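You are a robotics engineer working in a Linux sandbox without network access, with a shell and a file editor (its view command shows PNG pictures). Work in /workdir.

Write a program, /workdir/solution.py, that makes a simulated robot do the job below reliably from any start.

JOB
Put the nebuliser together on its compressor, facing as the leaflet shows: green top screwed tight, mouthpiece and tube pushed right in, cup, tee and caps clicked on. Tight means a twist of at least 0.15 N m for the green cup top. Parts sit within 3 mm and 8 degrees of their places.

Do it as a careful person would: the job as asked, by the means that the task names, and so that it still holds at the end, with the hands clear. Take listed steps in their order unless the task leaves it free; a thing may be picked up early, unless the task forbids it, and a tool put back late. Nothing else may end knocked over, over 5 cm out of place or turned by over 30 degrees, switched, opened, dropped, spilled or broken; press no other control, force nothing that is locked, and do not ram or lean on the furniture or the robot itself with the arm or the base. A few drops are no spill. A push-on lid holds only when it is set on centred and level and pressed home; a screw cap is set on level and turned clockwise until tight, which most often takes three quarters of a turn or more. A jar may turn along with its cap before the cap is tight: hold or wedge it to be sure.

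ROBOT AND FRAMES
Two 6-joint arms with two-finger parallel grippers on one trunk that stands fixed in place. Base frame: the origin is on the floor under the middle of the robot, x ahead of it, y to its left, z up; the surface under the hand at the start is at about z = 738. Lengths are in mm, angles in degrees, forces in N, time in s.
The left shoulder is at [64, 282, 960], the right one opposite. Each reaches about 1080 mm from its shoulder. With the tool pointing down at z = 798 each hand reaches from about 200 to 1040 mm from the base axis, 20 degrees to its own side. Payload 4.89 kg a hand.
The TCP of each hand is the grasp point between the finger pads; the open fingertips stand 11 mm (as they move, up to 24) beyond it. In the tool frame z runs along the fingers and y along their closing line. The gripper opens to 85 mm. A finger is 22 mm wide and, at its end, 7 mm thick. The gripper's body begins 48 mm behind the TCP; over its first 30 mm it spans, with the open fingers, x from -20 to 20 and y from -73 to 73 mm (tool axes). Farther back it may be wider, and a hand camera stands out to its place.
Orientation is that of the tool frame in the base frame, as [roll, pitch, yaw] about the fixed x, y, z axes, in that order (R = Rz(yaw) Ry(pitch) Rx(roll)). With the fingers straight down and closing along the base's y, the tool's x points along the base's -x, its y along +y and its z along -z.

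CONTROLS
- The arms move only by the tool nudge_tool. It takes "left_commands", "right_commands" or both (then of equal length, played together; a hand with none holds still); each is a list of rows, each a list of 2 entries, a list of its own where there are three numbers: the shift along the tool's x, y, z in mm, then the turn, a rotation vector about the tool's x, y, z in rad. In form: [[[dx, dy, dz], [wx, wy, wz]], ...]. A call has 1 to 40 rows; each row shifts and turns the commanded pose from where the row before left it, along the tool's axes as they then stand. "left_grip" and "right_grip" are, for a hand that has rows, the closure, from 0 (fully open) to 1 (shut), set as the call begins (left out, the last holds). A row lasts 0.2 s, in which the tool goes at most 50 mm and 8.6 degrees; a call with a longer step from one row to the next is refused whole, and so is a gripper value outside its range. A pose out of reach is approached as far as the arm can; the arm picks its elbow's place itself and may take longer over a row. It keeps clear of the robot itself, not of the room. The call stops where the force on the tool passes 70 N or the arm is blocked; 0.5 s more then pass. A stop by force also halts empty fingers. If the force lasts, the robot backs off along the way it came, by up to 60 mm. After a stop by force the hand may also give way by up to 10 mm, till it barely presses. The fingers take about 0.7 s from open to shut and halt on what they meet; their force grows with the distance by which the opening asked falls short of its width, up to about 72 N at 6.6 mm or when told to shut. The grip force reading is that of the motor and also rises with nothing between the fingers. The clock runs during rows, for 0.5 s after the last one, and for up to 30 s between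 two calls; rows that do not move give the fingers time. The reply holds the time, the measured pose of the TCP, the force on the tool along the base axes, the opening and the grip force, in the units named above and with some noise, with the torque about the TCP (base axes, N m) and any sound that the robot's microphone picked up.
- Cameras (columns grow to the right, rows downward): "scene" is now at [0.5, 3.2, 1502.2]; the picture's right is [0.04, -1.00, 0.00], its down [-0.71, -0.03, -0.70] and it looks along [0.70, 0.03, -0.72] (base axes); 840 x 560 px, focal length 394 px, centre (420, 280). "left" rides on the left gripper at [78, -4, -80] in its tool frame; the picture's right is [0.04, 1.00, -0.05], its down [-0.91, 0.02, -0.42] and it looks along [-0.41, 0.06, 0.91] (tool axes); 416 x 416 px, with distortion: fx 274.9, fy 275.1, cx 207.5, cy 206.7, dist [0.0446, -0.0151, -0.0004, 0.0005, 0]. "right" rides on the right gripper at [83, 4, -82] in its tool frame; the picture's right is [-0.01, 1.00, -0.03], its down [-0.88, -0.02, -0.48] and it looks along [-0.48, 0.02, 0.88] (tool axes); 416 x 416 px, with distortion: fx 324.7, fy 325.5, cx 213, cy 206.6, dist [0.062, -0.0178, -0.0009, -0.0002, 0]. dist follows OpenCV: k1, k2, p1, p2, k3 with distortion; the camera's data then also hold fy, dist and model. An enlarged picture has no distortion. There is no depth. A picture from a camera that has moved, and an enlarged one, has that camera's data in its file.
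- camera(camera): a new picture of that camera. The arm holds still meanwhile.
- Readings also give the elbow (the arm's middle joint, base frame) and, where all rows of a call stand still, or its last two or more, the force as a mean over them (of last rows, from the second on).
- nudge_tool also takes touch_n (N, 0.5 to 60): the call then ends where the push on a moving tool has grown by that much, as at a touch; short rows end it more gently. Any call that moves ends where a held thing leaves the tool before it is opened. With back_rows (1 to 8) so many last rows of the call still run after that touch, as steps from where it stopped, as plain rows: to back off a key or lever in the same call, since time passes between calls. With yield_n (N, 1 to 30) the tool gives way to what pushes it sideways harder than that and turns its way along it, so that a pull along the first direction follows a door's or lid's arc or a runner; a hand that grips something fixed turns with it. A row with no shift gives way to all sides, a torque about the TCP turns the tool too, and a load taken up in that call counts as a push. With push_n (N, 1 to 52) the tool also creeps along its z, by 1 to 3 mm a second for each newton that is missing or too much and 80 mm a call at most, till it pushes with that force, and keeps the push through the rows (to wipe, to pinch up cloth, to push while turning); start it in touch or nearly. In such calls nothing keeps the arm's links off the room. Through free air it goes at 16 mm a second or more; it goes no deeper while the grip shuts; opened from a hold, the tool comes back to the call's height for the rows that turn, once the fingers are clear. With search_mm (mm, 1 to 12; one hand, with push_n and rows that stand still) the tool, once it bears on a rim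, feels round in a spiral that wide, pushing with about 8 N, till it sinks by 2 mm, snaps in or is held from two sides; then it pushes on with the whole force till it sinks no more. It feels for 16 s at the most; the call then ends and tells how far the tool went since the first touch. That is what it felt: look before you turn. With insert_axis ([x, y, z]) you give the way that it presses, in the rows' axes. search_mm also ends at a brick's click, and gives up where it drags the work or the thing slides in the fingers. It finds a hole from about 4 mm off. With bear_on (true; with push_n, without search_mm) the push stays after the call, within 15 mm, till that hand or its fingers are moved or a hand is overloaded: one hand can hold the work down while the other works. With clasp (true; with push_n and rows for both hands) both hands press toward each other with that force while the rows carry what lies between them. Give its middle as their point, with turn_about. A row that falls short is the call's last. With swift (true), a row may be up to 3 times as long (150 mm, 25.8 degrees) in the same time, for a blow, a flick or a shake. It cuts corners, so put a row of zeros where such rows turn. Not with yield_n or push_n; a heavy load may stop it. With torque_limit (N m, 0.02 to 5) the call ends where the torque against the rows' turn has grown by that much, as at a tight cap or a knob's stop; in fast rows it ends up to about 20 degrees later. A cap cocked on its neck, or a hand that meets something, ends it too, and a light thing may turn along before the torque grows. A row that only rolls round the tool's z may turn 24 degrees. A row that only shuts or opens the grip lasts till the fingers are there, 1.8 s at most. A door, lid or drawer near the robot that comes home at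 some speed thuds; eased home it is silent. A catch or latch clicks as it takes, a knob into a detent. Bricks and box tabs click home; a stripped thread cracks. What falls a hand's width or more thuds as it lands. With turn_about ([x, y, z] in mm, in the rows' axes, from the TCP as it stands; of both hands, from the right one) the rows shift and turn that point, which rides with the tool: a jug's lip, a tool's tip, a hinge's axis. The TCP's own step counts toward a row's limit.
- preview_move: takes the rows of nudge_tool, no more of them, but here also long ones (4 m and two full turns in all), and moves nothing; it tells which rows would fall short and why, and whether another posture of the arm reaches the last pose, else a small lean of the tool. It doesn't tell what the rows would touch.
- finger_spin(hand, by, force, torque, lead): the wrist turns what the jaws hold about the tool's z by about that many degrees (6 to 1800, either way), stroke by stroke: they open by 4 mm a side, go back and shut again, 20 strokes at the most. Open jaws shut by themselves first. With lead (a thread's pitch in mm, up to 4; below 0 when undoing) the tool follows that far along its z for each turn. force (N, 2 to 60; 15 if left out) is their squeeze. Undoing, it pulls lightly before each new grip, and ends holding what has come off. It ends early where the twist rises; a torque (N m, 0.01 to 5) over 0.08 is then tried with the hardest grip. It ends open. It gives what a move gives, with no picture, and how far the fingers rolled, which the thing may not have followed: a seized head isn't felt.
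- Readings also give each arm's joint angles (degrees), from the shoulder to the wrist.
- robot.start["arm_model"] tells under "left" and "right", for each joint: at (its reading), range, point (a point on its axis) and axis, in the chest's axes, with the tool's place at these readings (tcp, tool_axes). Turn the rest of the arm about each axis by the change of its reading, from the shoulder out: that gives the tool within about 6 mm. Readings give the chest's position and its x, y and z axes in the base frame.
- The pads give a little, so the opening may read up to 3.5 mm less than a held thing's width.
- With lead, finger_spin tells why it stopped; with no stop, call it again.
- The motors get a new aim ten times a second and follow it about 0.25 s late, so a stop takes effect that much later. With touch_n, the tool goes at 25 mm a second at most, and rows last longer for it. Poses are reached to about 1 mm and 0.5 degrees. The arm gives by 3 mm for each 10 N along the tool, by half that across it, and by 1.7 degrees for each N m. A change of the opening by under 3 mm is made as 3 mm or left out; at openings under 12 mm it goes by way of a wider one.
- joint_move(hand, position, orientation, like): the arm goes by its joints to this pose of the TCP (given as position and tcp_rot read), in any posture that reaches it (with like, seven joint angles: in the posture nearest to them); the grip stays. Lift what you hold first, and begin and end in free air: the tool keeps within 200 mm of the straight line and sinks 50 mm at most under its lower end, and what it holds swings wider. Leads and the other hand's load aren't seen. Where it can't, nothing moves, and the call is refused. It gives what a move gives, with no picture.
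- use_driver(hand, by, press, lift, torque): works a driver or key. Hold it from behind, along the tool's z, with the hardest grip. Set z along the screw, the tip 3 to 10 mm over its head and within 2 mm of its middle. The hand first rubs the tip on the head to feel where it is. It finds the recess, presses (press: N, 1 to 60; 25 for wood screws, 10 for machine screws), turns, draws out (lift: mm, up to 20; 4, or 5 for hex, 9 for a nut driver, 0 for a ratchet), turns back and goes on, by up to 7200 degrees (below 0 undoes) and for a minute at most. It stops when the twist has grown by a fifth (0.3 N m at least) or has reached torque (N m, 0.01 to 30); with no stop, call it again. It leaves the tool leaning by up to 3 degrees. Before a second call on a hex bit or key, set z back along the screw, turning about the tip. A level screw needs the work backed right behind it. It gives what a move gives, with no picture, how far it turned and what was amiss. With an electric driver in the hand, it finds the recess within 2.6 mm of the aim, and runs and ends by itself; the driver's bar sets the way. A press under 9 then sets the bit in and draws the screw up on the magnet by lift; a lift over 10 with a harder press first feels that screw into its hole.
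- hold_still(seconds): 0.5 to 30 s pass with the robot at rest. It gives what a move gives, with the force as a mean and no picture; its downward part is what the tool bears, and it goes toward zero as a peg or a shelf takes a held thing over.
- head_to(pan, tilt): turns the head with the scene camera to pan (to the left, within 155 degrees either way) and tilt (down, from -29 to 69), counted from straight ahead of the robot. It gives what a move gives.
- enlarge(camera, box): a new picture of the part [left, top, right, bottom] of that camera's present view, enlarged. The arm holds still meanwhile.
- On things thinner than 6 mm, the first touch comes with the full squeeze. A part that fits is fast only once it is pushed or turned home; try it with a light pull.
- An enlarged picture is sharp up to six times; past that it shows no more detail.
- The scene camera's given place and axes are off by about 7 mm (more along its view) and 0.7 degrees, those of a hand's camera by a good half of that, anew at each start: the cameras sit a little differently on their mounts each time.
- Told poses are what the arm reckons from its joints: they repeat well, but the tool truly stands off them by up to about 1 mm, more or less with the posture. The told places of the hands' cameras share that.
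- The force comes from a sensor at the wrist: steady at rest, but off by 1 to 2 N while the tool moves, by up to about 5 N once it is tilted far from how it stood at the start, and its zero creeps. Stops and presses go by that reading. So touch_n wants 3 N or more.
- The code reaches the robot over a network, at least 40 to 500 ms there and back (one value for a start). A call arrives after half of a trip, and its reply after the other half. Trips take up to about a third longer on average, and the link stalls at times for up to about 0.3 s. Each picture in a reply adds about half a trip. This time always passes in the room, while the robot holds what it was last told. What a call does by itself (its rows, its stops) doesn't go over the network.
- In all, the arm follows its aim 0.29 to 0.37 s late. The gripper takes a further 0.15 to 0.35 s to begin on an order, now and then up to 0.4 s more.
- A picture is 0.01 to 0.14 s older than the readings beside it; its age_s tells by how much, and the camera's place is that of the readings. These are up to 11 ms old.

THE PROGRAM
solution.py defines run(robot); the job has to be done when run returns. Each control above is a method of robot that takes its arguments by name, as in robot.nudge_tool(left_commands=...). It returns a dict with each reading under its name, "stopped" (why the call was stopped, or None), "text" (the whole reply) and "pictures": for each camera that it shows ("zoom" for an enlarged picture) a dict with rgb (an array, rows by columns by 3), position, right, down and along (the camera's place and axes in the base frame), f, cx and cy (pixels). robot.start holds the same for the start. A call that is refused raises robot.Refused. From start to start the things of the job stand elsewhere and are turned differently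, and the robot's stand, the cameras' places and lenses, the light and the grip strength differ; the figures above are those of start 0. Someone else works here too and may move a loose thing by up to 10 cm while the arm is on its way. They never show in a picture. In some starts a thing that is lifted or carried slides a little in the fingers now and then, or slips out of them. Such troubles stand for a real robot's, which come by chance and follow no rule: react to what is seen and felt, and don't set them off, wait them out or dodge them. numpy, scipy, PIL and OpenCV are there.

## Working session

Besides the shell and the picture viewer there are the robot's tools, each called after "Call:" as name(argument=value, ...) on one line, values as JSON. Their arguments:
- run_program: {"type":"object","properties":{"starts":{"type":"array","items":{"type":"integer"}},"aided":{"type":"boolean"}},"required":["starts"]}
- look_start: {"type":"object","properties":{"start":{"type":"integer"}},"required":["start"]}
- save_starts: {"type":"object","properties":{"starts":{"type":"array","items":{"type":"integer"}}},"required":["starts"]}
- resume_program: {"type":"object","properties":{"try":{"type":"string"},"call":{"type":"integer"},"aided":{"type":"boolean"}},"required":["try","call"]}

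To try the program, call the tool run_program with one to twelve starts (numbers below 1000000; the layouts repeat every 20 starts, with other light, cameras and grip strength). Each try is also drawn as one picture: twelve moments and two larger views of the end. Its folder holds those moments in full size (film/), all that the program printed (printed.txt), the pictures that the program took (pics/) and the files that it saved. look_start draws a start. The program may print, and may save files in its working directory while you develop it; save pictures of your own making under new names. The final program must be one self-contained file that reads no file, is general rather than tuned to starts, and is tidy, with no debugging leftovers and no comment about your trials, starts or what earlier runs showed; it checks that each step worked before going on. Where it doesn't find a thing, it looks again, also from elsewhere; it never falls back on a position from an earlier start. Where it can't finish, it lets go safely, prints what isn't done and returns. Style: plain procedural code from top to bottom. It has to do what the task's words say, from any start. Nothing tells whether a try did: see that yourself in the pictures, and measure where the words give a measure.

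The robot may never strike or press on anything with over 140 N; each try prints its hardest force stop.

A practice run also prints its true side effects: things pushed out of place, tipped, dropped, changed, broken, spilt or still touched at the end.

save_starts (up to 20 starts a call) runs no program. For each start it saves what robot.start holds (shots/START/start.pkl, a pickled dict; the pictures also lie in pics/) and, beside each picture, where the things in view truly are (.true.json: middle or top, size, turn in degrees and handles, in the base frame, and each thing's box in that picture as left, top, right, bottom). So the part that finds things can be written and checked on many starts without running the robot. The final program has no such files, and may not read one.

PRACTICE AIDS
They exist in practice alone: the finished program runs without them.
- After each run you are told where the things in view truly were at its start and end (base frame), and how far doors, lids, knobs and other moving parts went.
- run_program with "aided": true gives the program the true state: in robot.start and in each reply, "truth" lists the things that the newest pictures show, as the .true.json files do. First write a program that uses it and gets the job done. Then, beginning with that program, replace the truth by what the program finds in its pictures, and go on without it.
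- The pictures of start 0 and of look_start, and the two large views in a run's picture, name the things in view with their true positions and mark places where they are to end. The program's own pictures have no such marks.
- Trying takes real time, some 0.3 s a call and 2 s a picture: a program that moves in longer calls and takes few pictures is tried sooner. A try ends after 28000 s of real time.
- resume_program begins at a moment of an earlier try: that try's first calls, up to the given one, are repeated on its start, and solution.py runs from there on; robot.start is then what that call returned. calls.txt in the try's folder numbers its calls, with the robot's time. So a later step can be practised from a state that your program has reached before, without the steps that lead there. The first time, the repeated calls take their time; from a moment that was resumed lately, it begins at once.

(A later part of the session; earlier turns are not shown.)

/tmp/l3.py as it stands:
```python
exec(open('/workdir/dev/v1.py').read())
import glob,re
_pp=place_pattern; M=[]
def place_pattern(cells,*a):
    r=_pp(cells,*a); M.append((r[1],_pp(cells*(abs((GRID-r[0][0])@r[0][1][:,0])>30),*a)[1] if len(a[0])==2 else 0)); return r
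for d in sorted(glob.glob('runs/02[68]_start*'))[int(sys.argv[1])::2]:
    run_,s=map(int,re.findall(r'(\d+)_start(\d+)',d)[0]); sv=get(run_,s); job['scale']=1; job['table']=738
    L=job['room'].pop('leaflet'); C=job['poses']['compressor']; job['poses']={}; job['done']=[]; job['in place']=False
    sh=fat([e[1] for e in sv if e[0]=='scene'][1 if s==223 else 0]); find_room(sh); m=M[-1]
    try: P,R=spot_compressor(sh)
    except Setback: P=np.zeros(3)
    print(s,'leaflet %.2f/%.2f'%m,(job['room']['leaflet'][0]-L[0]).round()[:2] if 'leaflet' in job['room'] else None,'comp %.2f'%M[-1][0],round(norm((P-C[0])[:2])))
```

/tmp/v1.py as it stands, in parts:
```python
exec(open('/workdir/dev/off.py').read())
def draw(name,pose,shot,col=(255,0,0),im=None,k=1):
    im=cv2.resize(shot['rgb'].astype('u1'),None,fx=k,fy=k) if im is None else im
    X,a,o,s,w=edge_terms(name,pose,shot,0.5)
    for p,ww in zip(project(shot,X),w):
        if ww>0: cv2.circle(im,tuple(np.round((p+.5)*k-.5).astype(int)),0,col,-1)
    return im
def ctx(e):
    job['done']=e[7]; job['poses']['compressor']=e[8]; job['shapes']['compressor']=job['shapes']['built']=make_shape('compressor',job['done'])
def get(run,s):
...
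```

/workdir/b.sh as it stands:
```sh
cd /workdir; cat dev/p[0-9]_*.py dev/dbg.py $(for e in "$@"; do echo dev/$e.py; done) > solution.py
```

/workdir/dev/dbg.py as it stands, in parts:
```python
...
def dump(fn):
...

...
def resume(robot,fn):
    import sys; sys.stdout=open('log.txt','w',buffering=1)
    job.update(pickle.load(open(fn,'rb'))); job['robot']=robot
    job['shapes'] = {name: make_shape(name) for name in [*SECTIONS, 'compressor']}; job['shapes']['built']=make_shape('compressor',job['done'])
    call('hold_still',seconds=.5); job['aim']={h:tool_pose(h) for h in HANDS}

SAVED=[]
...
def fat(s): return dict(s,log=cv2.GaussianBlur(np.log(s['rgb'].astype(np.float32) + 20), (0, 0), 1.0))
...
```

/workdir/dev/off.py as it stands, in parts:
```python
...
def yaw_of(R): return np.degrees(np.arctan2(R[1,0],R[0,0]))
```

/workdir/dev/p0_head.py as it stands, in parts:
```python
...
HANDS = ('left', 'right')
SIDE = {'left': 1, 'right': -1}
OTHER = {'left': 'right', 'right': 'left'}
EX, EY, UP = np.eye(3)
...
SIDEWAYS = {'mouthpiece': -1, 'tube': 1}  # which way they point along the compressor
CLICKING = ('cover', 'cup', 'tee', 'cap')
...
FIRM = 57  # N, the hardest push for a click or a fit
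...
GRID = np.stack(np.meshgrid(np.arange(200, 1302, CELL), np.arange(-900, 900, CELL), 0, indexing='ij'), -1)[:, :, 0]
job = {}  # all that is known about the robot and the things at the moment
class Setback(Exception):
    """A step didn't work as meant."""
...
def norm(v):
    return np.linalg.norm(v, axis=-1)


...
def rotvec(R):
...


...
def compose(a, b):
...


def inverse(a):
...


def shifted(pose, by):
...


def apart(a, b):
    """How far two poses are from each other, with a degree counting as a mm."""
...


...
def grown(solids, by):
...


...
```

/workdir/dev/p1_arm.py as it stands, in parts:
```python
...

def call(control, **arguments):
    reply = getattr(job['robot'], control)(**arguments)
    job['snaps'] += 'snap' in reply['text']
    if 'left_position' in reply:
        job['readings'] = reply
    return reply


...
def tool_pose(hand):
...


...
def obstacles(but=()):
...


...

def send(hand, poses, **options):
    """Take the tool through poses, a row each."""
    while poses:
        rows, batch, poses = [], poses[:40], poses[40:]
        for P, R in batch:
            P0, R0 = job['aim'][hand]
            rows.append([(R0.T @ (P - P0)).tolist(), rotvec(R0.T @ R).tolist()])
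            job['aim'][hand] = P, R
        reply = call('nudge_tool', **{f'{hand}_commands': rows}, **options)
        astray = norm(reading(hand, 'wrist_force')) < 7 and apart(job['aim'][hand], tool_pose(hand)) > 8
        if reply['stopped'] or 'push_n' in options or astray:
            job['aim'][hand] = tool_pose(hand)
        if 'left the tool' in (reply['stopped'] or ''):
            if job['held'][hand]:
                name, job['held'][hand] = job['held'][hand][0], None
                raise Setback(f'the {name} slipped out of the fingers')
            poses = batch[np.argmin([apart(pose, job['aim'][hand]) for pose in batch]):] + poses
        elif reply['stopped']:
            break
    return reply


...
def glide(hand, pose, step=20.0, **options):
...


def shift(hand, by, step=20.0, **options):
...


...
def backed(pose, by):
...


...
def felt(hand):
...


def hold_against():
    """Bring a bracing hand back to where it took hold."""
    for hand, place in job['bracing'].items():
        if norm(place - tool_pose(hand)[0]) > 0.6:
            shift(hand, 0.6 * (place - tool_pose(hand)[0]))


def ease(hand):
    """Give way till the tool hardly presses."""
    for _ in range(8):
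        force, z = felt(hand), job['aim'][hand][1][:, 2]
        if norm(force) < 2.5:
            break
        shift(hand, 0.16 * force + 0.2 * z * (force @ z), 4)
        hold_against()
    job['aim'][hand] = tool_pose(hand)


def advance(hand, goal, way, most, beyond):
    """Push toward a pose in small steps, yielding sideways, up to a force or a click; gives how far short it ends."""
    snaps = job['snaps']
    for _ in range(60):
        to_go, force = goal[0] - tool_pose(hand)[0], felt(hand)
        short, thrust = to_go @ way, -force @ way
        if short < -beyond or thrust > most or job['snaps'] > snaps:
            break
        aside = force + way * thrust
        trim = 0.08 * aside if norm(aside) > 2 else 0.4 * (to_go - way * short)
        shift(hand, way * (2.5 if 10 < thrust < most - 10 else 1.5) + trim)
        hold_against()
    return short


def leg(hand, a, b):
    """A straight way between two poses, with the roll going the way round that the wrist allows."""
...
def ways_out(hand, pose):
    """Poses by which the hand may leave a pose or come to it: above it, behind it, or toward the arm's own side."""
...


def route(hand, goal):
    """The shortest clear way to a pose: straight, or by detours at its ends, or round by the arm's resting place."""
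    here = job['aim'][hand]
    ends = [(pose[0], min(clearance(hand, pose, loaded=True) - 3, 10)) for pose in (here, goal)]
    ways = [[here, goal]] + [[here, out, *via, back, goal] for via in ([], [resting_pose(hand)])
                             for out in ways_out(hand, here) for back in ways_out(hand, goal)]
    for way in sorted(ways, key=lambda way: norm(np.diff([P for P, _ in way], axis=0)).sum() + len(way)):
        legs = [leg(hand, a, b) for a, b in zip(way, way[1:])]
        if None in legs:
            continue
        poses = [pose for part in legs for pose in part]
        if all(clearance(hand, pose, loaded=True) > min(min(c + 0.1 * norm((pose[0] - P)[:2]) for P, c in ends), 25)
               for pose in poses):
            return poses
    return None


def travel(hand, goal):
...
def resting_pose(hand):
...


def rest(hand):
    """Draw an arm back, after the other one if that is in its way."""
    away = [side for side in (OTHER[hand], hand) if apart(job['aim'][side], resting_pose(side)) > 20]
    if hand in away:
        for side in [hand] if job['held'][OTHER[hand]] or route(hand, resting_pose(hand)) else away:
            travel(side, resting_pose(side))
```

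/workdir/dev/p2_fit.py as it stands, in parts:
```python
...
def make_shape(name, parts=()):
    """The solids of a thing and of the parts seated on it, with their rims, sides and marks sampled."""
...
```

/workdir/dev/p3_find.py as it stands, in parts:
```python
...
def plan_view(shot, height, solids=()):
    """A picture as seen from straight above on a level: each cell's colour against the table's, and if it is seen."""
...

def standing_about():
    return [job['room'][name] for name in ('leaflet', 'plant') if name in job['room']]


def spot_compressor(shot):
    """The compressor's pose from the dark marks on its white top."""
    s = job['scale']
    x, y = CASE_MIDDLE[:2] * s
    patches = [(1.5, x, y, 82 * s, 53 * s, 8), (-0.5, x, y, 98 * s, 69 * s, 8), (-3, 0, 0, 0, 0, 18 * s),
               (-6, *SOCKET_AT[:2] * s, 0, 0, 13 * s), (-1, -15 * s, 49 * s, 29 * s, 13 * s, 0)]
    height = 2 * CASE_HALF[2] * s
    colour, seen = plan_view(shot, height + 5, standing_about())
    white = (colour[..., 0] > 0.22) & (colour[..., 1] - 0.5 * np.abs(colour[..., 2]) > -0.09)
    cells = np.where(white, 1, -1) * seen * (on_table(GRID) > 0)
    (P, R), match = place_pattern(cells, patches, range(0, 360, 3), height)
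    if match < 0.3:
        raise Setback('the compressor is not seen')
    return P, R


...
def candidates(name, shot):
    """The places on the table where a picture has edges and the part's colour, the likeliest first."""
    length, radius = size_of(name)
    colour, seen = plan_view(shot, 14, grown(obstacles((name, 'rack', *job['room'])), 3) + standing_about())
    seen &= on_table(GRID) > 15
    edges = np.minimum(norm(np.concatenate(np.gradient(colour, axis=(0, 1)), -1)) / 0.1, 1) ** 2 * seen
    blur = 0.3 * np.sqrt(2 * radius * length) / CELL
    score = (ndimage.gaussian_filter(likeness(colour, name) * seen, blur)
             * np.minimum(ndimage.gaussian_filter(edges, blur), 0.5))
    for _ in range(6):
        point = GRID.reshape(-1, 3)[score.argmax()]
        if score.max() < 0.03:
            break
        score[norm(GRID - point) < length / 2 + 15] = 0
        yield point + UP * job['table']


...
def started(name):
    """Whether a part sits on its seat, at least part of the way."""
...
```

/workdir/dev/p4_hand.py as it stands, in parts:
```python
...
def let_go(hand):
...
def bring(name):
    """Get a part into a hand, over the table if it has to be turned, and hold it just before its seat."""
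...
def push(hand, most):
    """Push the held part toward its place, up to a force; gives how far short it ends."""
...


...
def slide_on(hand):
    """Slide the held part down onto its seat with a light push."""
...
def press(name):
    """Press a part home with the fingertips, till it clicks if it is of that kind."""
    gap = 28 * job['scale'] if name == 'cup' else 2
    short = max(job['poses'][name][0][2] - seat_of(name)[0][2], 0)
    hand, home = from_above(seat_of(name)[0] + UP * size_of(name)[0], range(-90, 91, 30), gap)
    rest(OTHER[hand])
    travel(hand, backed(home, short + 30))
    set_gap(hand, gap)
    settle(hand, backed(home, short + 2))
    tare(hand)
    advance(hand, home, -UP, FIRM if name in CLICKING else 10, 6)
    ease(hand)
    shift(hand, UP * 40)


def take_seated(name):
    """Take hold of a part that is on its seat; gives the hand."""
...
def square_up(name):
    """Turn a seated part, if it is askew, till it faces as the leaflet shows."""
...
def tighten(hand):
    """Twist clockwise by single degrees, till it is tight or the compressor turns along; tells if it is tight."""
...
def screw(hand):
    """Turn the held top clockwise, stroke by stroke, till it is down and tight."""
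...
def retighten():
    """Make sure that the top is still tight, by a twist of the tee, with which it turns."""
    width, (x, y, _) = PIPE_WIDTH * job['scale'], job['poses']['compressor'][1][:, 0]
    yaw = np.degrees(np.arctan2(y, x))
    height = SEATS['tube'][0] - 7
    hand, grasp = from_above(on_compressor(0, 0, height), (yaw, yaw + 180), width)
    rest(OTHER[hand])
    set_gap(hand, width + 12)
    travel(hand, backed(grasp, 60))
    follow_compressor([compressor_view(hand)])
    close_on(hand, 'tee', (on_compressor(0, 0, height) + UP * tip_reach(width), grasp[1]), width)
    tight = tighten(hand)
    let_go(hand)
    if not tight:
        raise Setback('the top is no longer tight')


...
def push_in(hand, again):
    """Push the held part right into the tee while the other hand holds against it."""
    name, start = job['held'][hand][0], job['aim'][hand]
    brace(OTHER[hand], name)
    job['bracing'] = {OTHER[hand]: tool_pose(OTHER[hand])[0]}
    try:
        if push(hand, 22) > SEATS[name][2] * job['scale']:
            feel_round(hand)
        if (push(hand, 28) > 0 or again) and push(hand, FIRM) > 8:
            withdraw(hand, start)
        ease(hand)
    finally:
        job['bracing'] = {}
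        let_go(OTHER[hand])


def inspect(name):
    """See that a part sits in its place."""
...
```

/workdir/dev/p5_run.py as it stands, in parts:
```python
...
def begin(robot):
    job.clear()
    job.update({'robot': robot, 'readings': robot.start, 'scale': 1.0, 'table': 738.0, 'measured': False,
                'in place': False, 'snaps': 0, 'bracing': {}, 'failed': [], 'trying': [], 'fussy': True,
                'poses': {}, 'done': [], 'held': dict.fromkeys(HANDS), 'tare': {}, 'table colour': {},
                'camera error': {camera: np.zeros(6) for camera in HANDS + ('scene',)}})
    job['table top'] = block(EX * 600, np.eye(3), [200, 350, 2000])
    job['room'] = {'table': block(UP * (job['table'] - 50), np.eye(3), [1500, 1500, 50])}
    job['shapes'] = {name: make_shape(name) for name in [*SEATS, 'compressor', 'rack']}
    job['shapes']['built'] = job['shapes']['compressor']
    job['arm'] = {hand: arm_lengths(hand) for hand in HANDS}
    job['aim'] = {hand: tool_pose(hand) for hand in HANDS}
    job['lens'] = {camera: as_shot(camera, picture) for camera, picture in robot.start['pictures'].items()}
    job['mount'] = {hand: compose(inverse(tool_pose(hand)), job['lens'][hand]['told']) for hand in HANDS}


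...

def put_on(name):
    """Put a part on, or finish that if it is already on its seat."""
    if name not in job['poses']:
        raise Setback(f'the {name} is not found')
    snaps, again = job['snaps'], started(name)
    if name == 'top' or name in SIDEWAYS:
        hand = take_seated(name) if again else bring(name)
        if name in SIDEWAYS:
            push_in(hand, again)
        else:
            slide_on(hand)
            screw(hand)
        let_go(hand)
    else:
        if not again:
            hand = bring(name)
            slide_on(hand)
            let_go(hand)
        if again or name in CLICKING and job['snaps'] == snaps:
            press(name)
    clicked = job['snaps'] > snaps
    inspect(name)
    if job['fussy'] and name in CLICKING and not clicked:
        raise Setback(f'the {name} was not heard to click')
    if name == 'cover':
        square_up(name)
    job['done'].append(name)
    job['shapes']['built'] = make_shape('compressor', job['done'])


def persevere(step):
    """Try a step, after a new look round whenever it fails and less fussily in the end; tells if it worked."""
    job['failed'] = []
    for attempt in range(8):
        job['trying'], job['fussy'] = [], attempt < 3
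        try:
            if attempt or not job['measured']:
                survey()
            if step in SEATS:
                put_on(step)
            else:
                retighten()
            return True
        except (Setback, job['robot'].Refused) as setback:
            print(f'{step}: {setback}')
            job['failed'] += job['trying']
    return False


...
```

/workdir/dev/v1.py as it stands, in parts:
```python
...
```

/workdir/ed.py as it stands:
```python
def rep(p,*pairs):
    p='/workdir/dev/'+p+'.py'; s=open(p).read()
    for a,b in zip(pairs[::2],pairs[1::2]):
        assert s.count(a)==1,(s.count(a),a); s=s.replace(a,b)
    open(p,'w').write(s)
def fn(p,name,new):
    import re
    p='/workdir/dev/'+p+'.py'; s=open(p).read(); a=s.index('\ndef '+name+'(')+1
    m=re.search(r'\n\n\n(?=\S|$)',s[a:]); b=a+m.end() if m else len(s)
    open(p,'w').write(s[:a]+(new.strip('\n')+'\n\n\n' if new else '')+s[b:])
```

```bash
cd /workdir && python - <<'E'
from ed import *
rep('p3_find',"""    colour, seen = plan_view(shot, height + 5, standing_about())
""","""    colour, seen = plan_view(shot, height + 5)
    if 'leaflet' in job['room']:
        middle, axes, half, _ = job['room']['leaflet']
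        depth, aside, _ = np.moveaxis((GRID + UP * job['table'] - middle) @ axes, -1, 0)
        seen &= (depth < 0) | (np.abs(aside) > half[1] + 40)
""","""def standing_about():
    return [job['room'][name] for name in ('leaflet', 'plant') if name in job['room']]


""","",
"""grown(obstacles((name, 'rack', *job['room'])), 3) + standing_about())""","""grown(obstacles((name, 'rack', 'table', 'side wall', 'back wall')), 3))""")
E
sed -i "s/'comp %.2f'%M\[-1\]\[0\]/'comp %.2f\/%.2f'%M[-1]/; s/if len(a\[0\])==2 else 0/if len(a[0])==2 else _pp(cells*(norm((GRID-r[0][0])[...,:2])>170),*a)[1]/" /tmp/l3.py
cat >> /tmp/l3.py <<'E'
if s==223:
    for e in [e for e in sv if e[0]=='wide'][:5]:
        try: P,R=spot_compressor(fat(e[1])); print('wide',P,yaw_of(R),M[-1])
        except Setback: print('wide none',M[-1])
E
python /tmp/l3.py 0 > /tmp/a.txt & python /tmp/l3.py 1 | sed 's/leaflet.*comp//' | tr '\n' ';'; wait; sed 's/leaflet.*comp//' /tmp/a.txt | tr '\n' ';'
cat > dev/e22.py <<'E'
def run(robot):
    resume(robot,'/workdir/runs/028_start212/job.pkl'); job.pop('saved')
    h='left'; here=job['aim'][h]; goal=resting_pose(h)
    for out in ways_out(h,here)[:7]:
        poses=leg(h,here,out)
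        if not poses: continue
        poses=[here]+poses+leg(h,out,goal)
        rows=[[(a[1].T@(b[0]-a[0])).tolist(),rotvec(a[1].T@b[1]).tolist()] for a,b in zip(poses,poses[1:])]
        r=robot.preview_move(left_commands=rows[:40]); print(out[0]-here[0],len(rows),r)
    print(robot.preview_move(right_commands=[[[0,0,-10],[0,0,0]]]))
E
sh b.sh e22
```

```text
201  0.70/0.31 12;203  0.62/0.34 10;205  0.86/0.32 11;207  0.65/0.22 20;209  0.64/0.39 4;211  0.84/0.29 2;213  0.78/0.29 12;215  0.80/0.29 5;217  0.64/0.32 13;219  0.75/0.42 1;221  0.79/0.27 12;223  0.58/0.18 21;wide [798.  64. 808.] 105.00000000000001 (np.float32(0.7015571), np.float32(0.13369435));wide [792.  82. 808.] 108.0 (np.float32(0.3687323), np.float32(0.18088868));wide [778.  18. 808.] 12.0 (np.float32(0.3841676), np.float32(0.084747));wide [796.  64. 808.] 105.00000000000001 (np.float32(0.729557), np.float32(0.087098934));wide none (np.float32(0.15582426), np.float32(0.077164695));200  0.74/0.32 3;202  0.63/0.38 11;204  0.83/0.11 73;206  0.68/0.26 10;208  0.80/0.28 4;210  0.66/0.37 10;212  0.64/0.40 14;214  0.61/0.38 10;216  0.70/0.39 2;218  0.76/0.17 5;220  0.80/0.16 5;222  0.62/0.33 12;
```

Call:
resume_program(try="028_start212", call=758)

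```text
start 212: the program ran to its end; ended at 1223 s after 7 calls; force stops 0; side effects: none; picture: runs/029_start212/film.png
truly, at the start (base frame, mm): nebuliser compressor middle [693.0, -54.0, 790.0], turned -90.0 degrees; felt filter middle [894.0, -49.0, 752.0], turned -169.0 degrees; blue jet baffle middle [595.0, 83.0, 765.0], turned -54.0 degrees; mouthpiece middle [666.0, -333.0, 760.0], turned -81.0 degrees; ribbed tube middle [775.0, -243.0, 759.0], turned 36.0 degrees; filter cover middle [843.0, -171.0, 755.0], turned -80.0 degrees; nebuliser cup middle [711.0, 217.0, 762.0], turned -178.0 degrees; green cup top middle [513.0, -19.0, 762.0], turned -24.0 degrees; white tee piece middle [847.0, 180.0, 757.0], turned -5.0 degrees; orange valve cap middle [665.0, 114.0, 748.0], turned 157.0 degrees; drying rack middle [683.0, -281.0, 750.0], turned -57.0 degrees
truly, at the end (base frame, mm): nebuliser compressor middle [692.0, -51.0, 790.0], turned -93.0 degrees; blue jet baffle middle [689.0, -26.0, 866.0], turned -56.0 degrees; mouthpiece middle [691.0, 24.0, 922.0], turned -92.0 degrees; ribbed tube middle [775.0, -243.0, 759.0], turned 36.0 degrees; filter cover middle [725.0, -117.0, 829.0], turned -94.0 degrees; nebuliser cup middle [689.0, -25.0, 851.0], turned 150.0 degrees; green cup top middle [689.0, -25.0, 886.0], turned 51.0 degrees; white tee piece middle [689.0, -25.0, 920.0], turned -92.0 degrees; orange valve cap middle [689.0, -25.0, 948.0], turned 157.0 degrees; drying rack middle [683.0, -281.0, 750.0], turned -57.0 degrees; nebuliser leaflet middle [1025.0, -92.0, 869.0], turned -93.0 degrees
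```

```bash
cd /workdir && cut -c1-620 runs/029_start212/log.txt; grep -h "out of reach" runs/02[02368]*/log.txt | grep '^   !' | sed 's/.*(row [0-9]*: //; s/; short.*//' | sort | uniq -c; grep -l "out of reach" runs/02[02368]*/log.txt
```

```text
[0. 0. 0.] 16 {'stopped': None, 'text': 'every row is in reach', 'every row is in reach': '', 'pictures': {}}
[ 0.    0.   58.03] 17 {'stopped': None, 'text': 'every row is in reach', 'every row is in reach': '', 'pictures': {}}
[  0.     0.   128.03] 18 {'stopped': None, 'text': 'left hand would fall short: row 6, 7, 8 (row 6: the arm would meet the other arm; short by 20.0 mm and 5.0 degrees; another posture of the arm reaches the last pose)', 'left hand would fall short': 'row 6, 7, 8 (row 6: the arm would meet the other arm; short by 20.0 mm and 5.0 degrees; another posture of the arm reaches the last pose)', 'pictures': {}}
[-126.83  -34.33   72.36] 19 {'stopped': None, 'text': 'left hand would fall short: row 4, 5, 6, 7, 8, 9, 10, 11, 12, 13, 14, 15 (row 4: the arm would meet the other arm; short by 12.0 mm and 0.0 degrees; another posture of the arm reaches the last pose)', 'left hand would fall short': 'row 4, 5, 6, 7, 8, 9, 10, 11, 12, 13, 14, 15 (row 4: the arm would meet the other arm; short by 12.0 mm and 0.0 degrees; another posture of the arm reaches the last pose)', 'pictures': {}}
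[  0. 150.  50.] 19 {'stopped': None, 'text': 'every row is in reach', 'every row is in reach': '', 'pictures': {}}
{'stopped': None, 'text': 'every row is in reach', 'every row is in reach': '', 'pictures': {}}
     29 the arm would meet the other arm
      1 the arm would meet the robot's body
runs/023_start108/log.txt
runs/026_start200/log.txt
runs/028_start212/log.txt
```

```bash
cd /workdir && python - <<'E'
from ed import *
rep('p1_arm',"""    job['snaps'] += 'snap' in reply['text']
""","""    job['clicks due'] += ('pop' in reply['text']) - ('snap' in reply['text'])
""","""def call(control, **arguments):
""","""def call(control, **arguments):
    \"\"\"Use a control, keep its readings, and listen for parts that click on or pop off.\"\"\"
""",
"""        rows, batch, poses = [], poses[:40], poses[40:]
        for P, R in batch:
            P0, R0 = job['aim'][hand]
            rows.append([(R0.T @ (P - P0)).tolist(), rotvec(R0.T @ R).tolist()])
            job['aim'][hand] = P, R
        reply = call('nudge_tool', **{f'{hand}_commands': rows}, **options)
""","""        batch, poses = poses[:40], poses[40:]
        reply = call('nudge_tool', **commands(hand, batch), **options)
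        job['aim'][hand] = batch[-1]
""",
"def send(hand, poses, **options):","""def commands(hand, poses):
    steps = [compose(inverse(a), b) for a, b in zip([job['aim'][hand]] + poses, poses)]
    return {f'{hand}_commands': [[P.tolist(), rotvec(R).tolist()] for P, R in steps]}


def send(hand, poses, **options):""",
"""               for pose in poses):
            return poses
""","""               for pose in poses) and in_reach(hand, poses):
            return poses
""",
"def route(hand, goal):","""def in_reach(hand, poses):
    every = len(poses) // 40 + 1
    return 'fall short' not in call('preview_move', **commands(hand, poses[::-every][::-1]))['text']


def route(hand, goal):""")
fn('p1_arm','hold_against','''
def give(hand, force):
    """How far the arm gives under a force."""
    z = job['aim'][hand][1][:, 2]
    return 0.16 * force + 0.2 * z * (force @ z)


def hold_against():
    """Bring a bracing hand back along the compressor to where it took hold, bearing down a little."""
    for hand, place in job['bracing'].items():
        way = job['poses']['compressor'][1][:, 0]
        for _ in range(3):
            off, force = (place - tool_pose(hand)[0]) @ way, felt(hand)
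            if abs(off) > 0.6:
                aside = force - way * (force @ way) - 4 * UP
                shift(hand, give(hand, way * np.clip(7 * off, -8, 8) + 0.4 * aside))
''')
fn('p1_arm','ease','''
def ease(hand):
    """Give way till the tool hardly presses; against a bracing hand, only as fast as that can follow."""
    for _ in range(16 if job['bracing'] else 8):
        force = felt(hand)
        if norm(force) < 2.5:
            break
        shift(hand, give(hand, force * min(8 / norm(force), 1) if job['bracing'] else force), 4)
        hold_against()
    job['aim'][hand] = tool_pose(hand)
''')
rep('p1_arm',"    snaps = job['snaps']\n","    due = job['clicks due']\n","job['snaps'] > snaps:","job['clicks due'] < due:",
"(2.5 if 10 < thrust < most - 10 else 1.5)","(2.5 if 10 < thrust < most - 10 and not job['bracing'] else 1.5)")
fn('p1_arm','rest','''
def rest(hand):
    """Draw an arm back, after the other one has made room if it is in the way."""
    other = OTHER[hand]
    if apart(job['aim'][hand], resting_pose(hand)) > 20:
        if not job['held'][other] and not route(hand, resting_pose(hand)):
            travel(other, shifted(resting_pose(other), UP * 130 + EY * SIDE[other] * 40))
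        travel(hand, resting_pose(hand))
''')
rep('p4_hand',"""        if (push(hand, 28) > 0 or again) and push(hand, FIRM) > 8:""","""        if (push(hand, 28) > 0.8 or again) and push(hand, FIRM - 5) > 8:""",
"till it clicks if it is of that kind.","till it clicks if a click is due.",
"backed(home, short + 2))","backed(home, short + 3))",
"FIRM if name in CLICKING else 10, 6)","FIRM if name in CLICKING or job['clicks due'] > 0 else 10, 6)",
"""    tight = tighten(hand)
    let_go(hand)
    if not tight:
        raise Setback('the top is no longer tight')
""","""    start, tight = job['aim'][hand], tighten(hand)
    if not tight:
        glide(hand, start)
    let_go(hand)
    if not tight or job['clicks due'] > 0:
        press('cap')
        raise Setback('the top or the tee has come loose')
""")
fn('p5_run','put_on','''
def put_on(name):
    """Put a part on, or finish that if it is already on its seat."""
    if name not in job['poses']:
        raise Setback(f'the {name} is not found')
    again = started(name)
    if again and name != 'top' and name not in SIDEWAYS:
        press(name)
    else:
        hand = take_seated(name) if again else bring(name)
        if name in SIDEWAYS:
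            push_in(hand, again)
        else:
            slide_on(hand)
        if name == 'top':
            screw(hand)
        let_go(hand)
        if job['clicks due'] > 0:
            press('cap' if name in SIDEWAYS else name)
    inspect(name)
    if name == 'cover':
        square_up(name)
    if job['fussy'] and job['clicks due'] > 0:
        raise Setback('no click was heard')
    job['done'].append(name)
    job['shapes']['built'] = make_shape('compressor', job['done'])
''')
rep('p5_run',"'snaps': 0,","'clicks due': 0,","    job['failed'] = []\n","    job['failed'], job['clicks due'] = [], int(step in CLICKING)\n")
rep('dbg',"job['robot']=robot\n","job['robot']=robot; job['clicks due']=0\n")
E
grep -n snaps dev/p*.py; cat > dev/e23.py <<'E'
def run(robot):
    resume(robot,'/workdir/runs/028_start217/job_cap.pkl')
    try:
        persevere('mouthpiece'); persevere('tube'); persevere('last')
        for h in HANDS: rest(h)
    finally: job['saved']=SAVED; dump('job.pkl')
E
sh b.sh e23
```

```text
(no output)
```

Call:
resume_program(try="028_start217", call=647)

```text
start 217: the program ran to its end; ended at 1298 s after 332 calls; force stops 0; side effects: none; picture: runs/030_start217/film.png
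truly, at the start (base frame, mm): nebuliser compressor middle [685.0, 6.0, 794.0], turned 124.0 degrees; felt filter middle [857.0, 83.0, 759.0], turned 54.0 degrees; blue jet baffle middle [845.0, 133.0, 771.0], turned 112.0 degrees; mouthpiece middle [833.0, -57.0, 761.0], turned 83.0 degrees; ribbed tube middle [912.0, -176.0, 762.0], turned 51.0 degrees; filter cover middle [492.0, -2.0, 761.0], turned -145.0 degrees; nebuliser cup middle [710.0, 444.0, 768.0], turned 177.0 degrees; green cup top middle [566.0, 153.0, 768.0], turned 45.0 degrees; white tee piece middle [655.0, 226.0, 763.0], turned 65.0 degrees; orange valve cap middle [754.0, 258.0, 755.0], turned -163.0 degrees; drying rack middle [774.0, -216.0, 757.0], turned -81.0 degrees
truly, at the end (base frame, mm): nebuliser compressor middle [687.0, 8.0, 794.0], turned 121.0 degrees; felt filter middle [625.0, 41.0, 830.0], turned 39.0 degrees; mouthpiece middle [728.0, -51.0, 921.0], turned 122.0 degrees; ribbed tube middle [665.0, 51.0, 920.0], turned 121.0 degrees; filter cover middle [625.0, 41.0, 832.0], turned -59.0 degrees; nebuliser cup middle [703.0, -11.0, 853.0], turned 154.0 degrees; green cup top middle [703.0, -11.0, 887.0], turned 126.0 degrees; white tee piece middle [703.0, -11.0, 919.0], turned 122.0 degrees; orange valve cap middle [703.0, -11.0, 946.0], turned -175.0 degrees
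```

```bash
cd /workdir; wc -l dev/p*.py; cat b.sh; cat lg.sh
```

```text
  186 dev/p0_head.py
  339 dev/p1_arm.py
  264 dev/p2_fit.py
  386 dev/p3_find.py
  484 dev/p4_hand.py
  101 dev/p5_run.py
 1760 total
cd /workdir; cat dev/p[0-9]_*.py dev/dbg.py $(for e in "$@"; do echo dev/$e.py; done) > solution.py
# lg.sh run start from-part [to-part]
f=runs/$1_start$2/log.txt
sed -n "/${3:+DONE }${3:-.}/,/DONE ${4:-zzz}/p" $f | grep -v -E '   rec|has_slid|      push|fit take|   roll' | cut -c1-170 | awk '/follow_comp/{n++; if($NF>b){b=$NF;l=$0}; if(n==3){print l;n=0;b=0};next}{print}'
```

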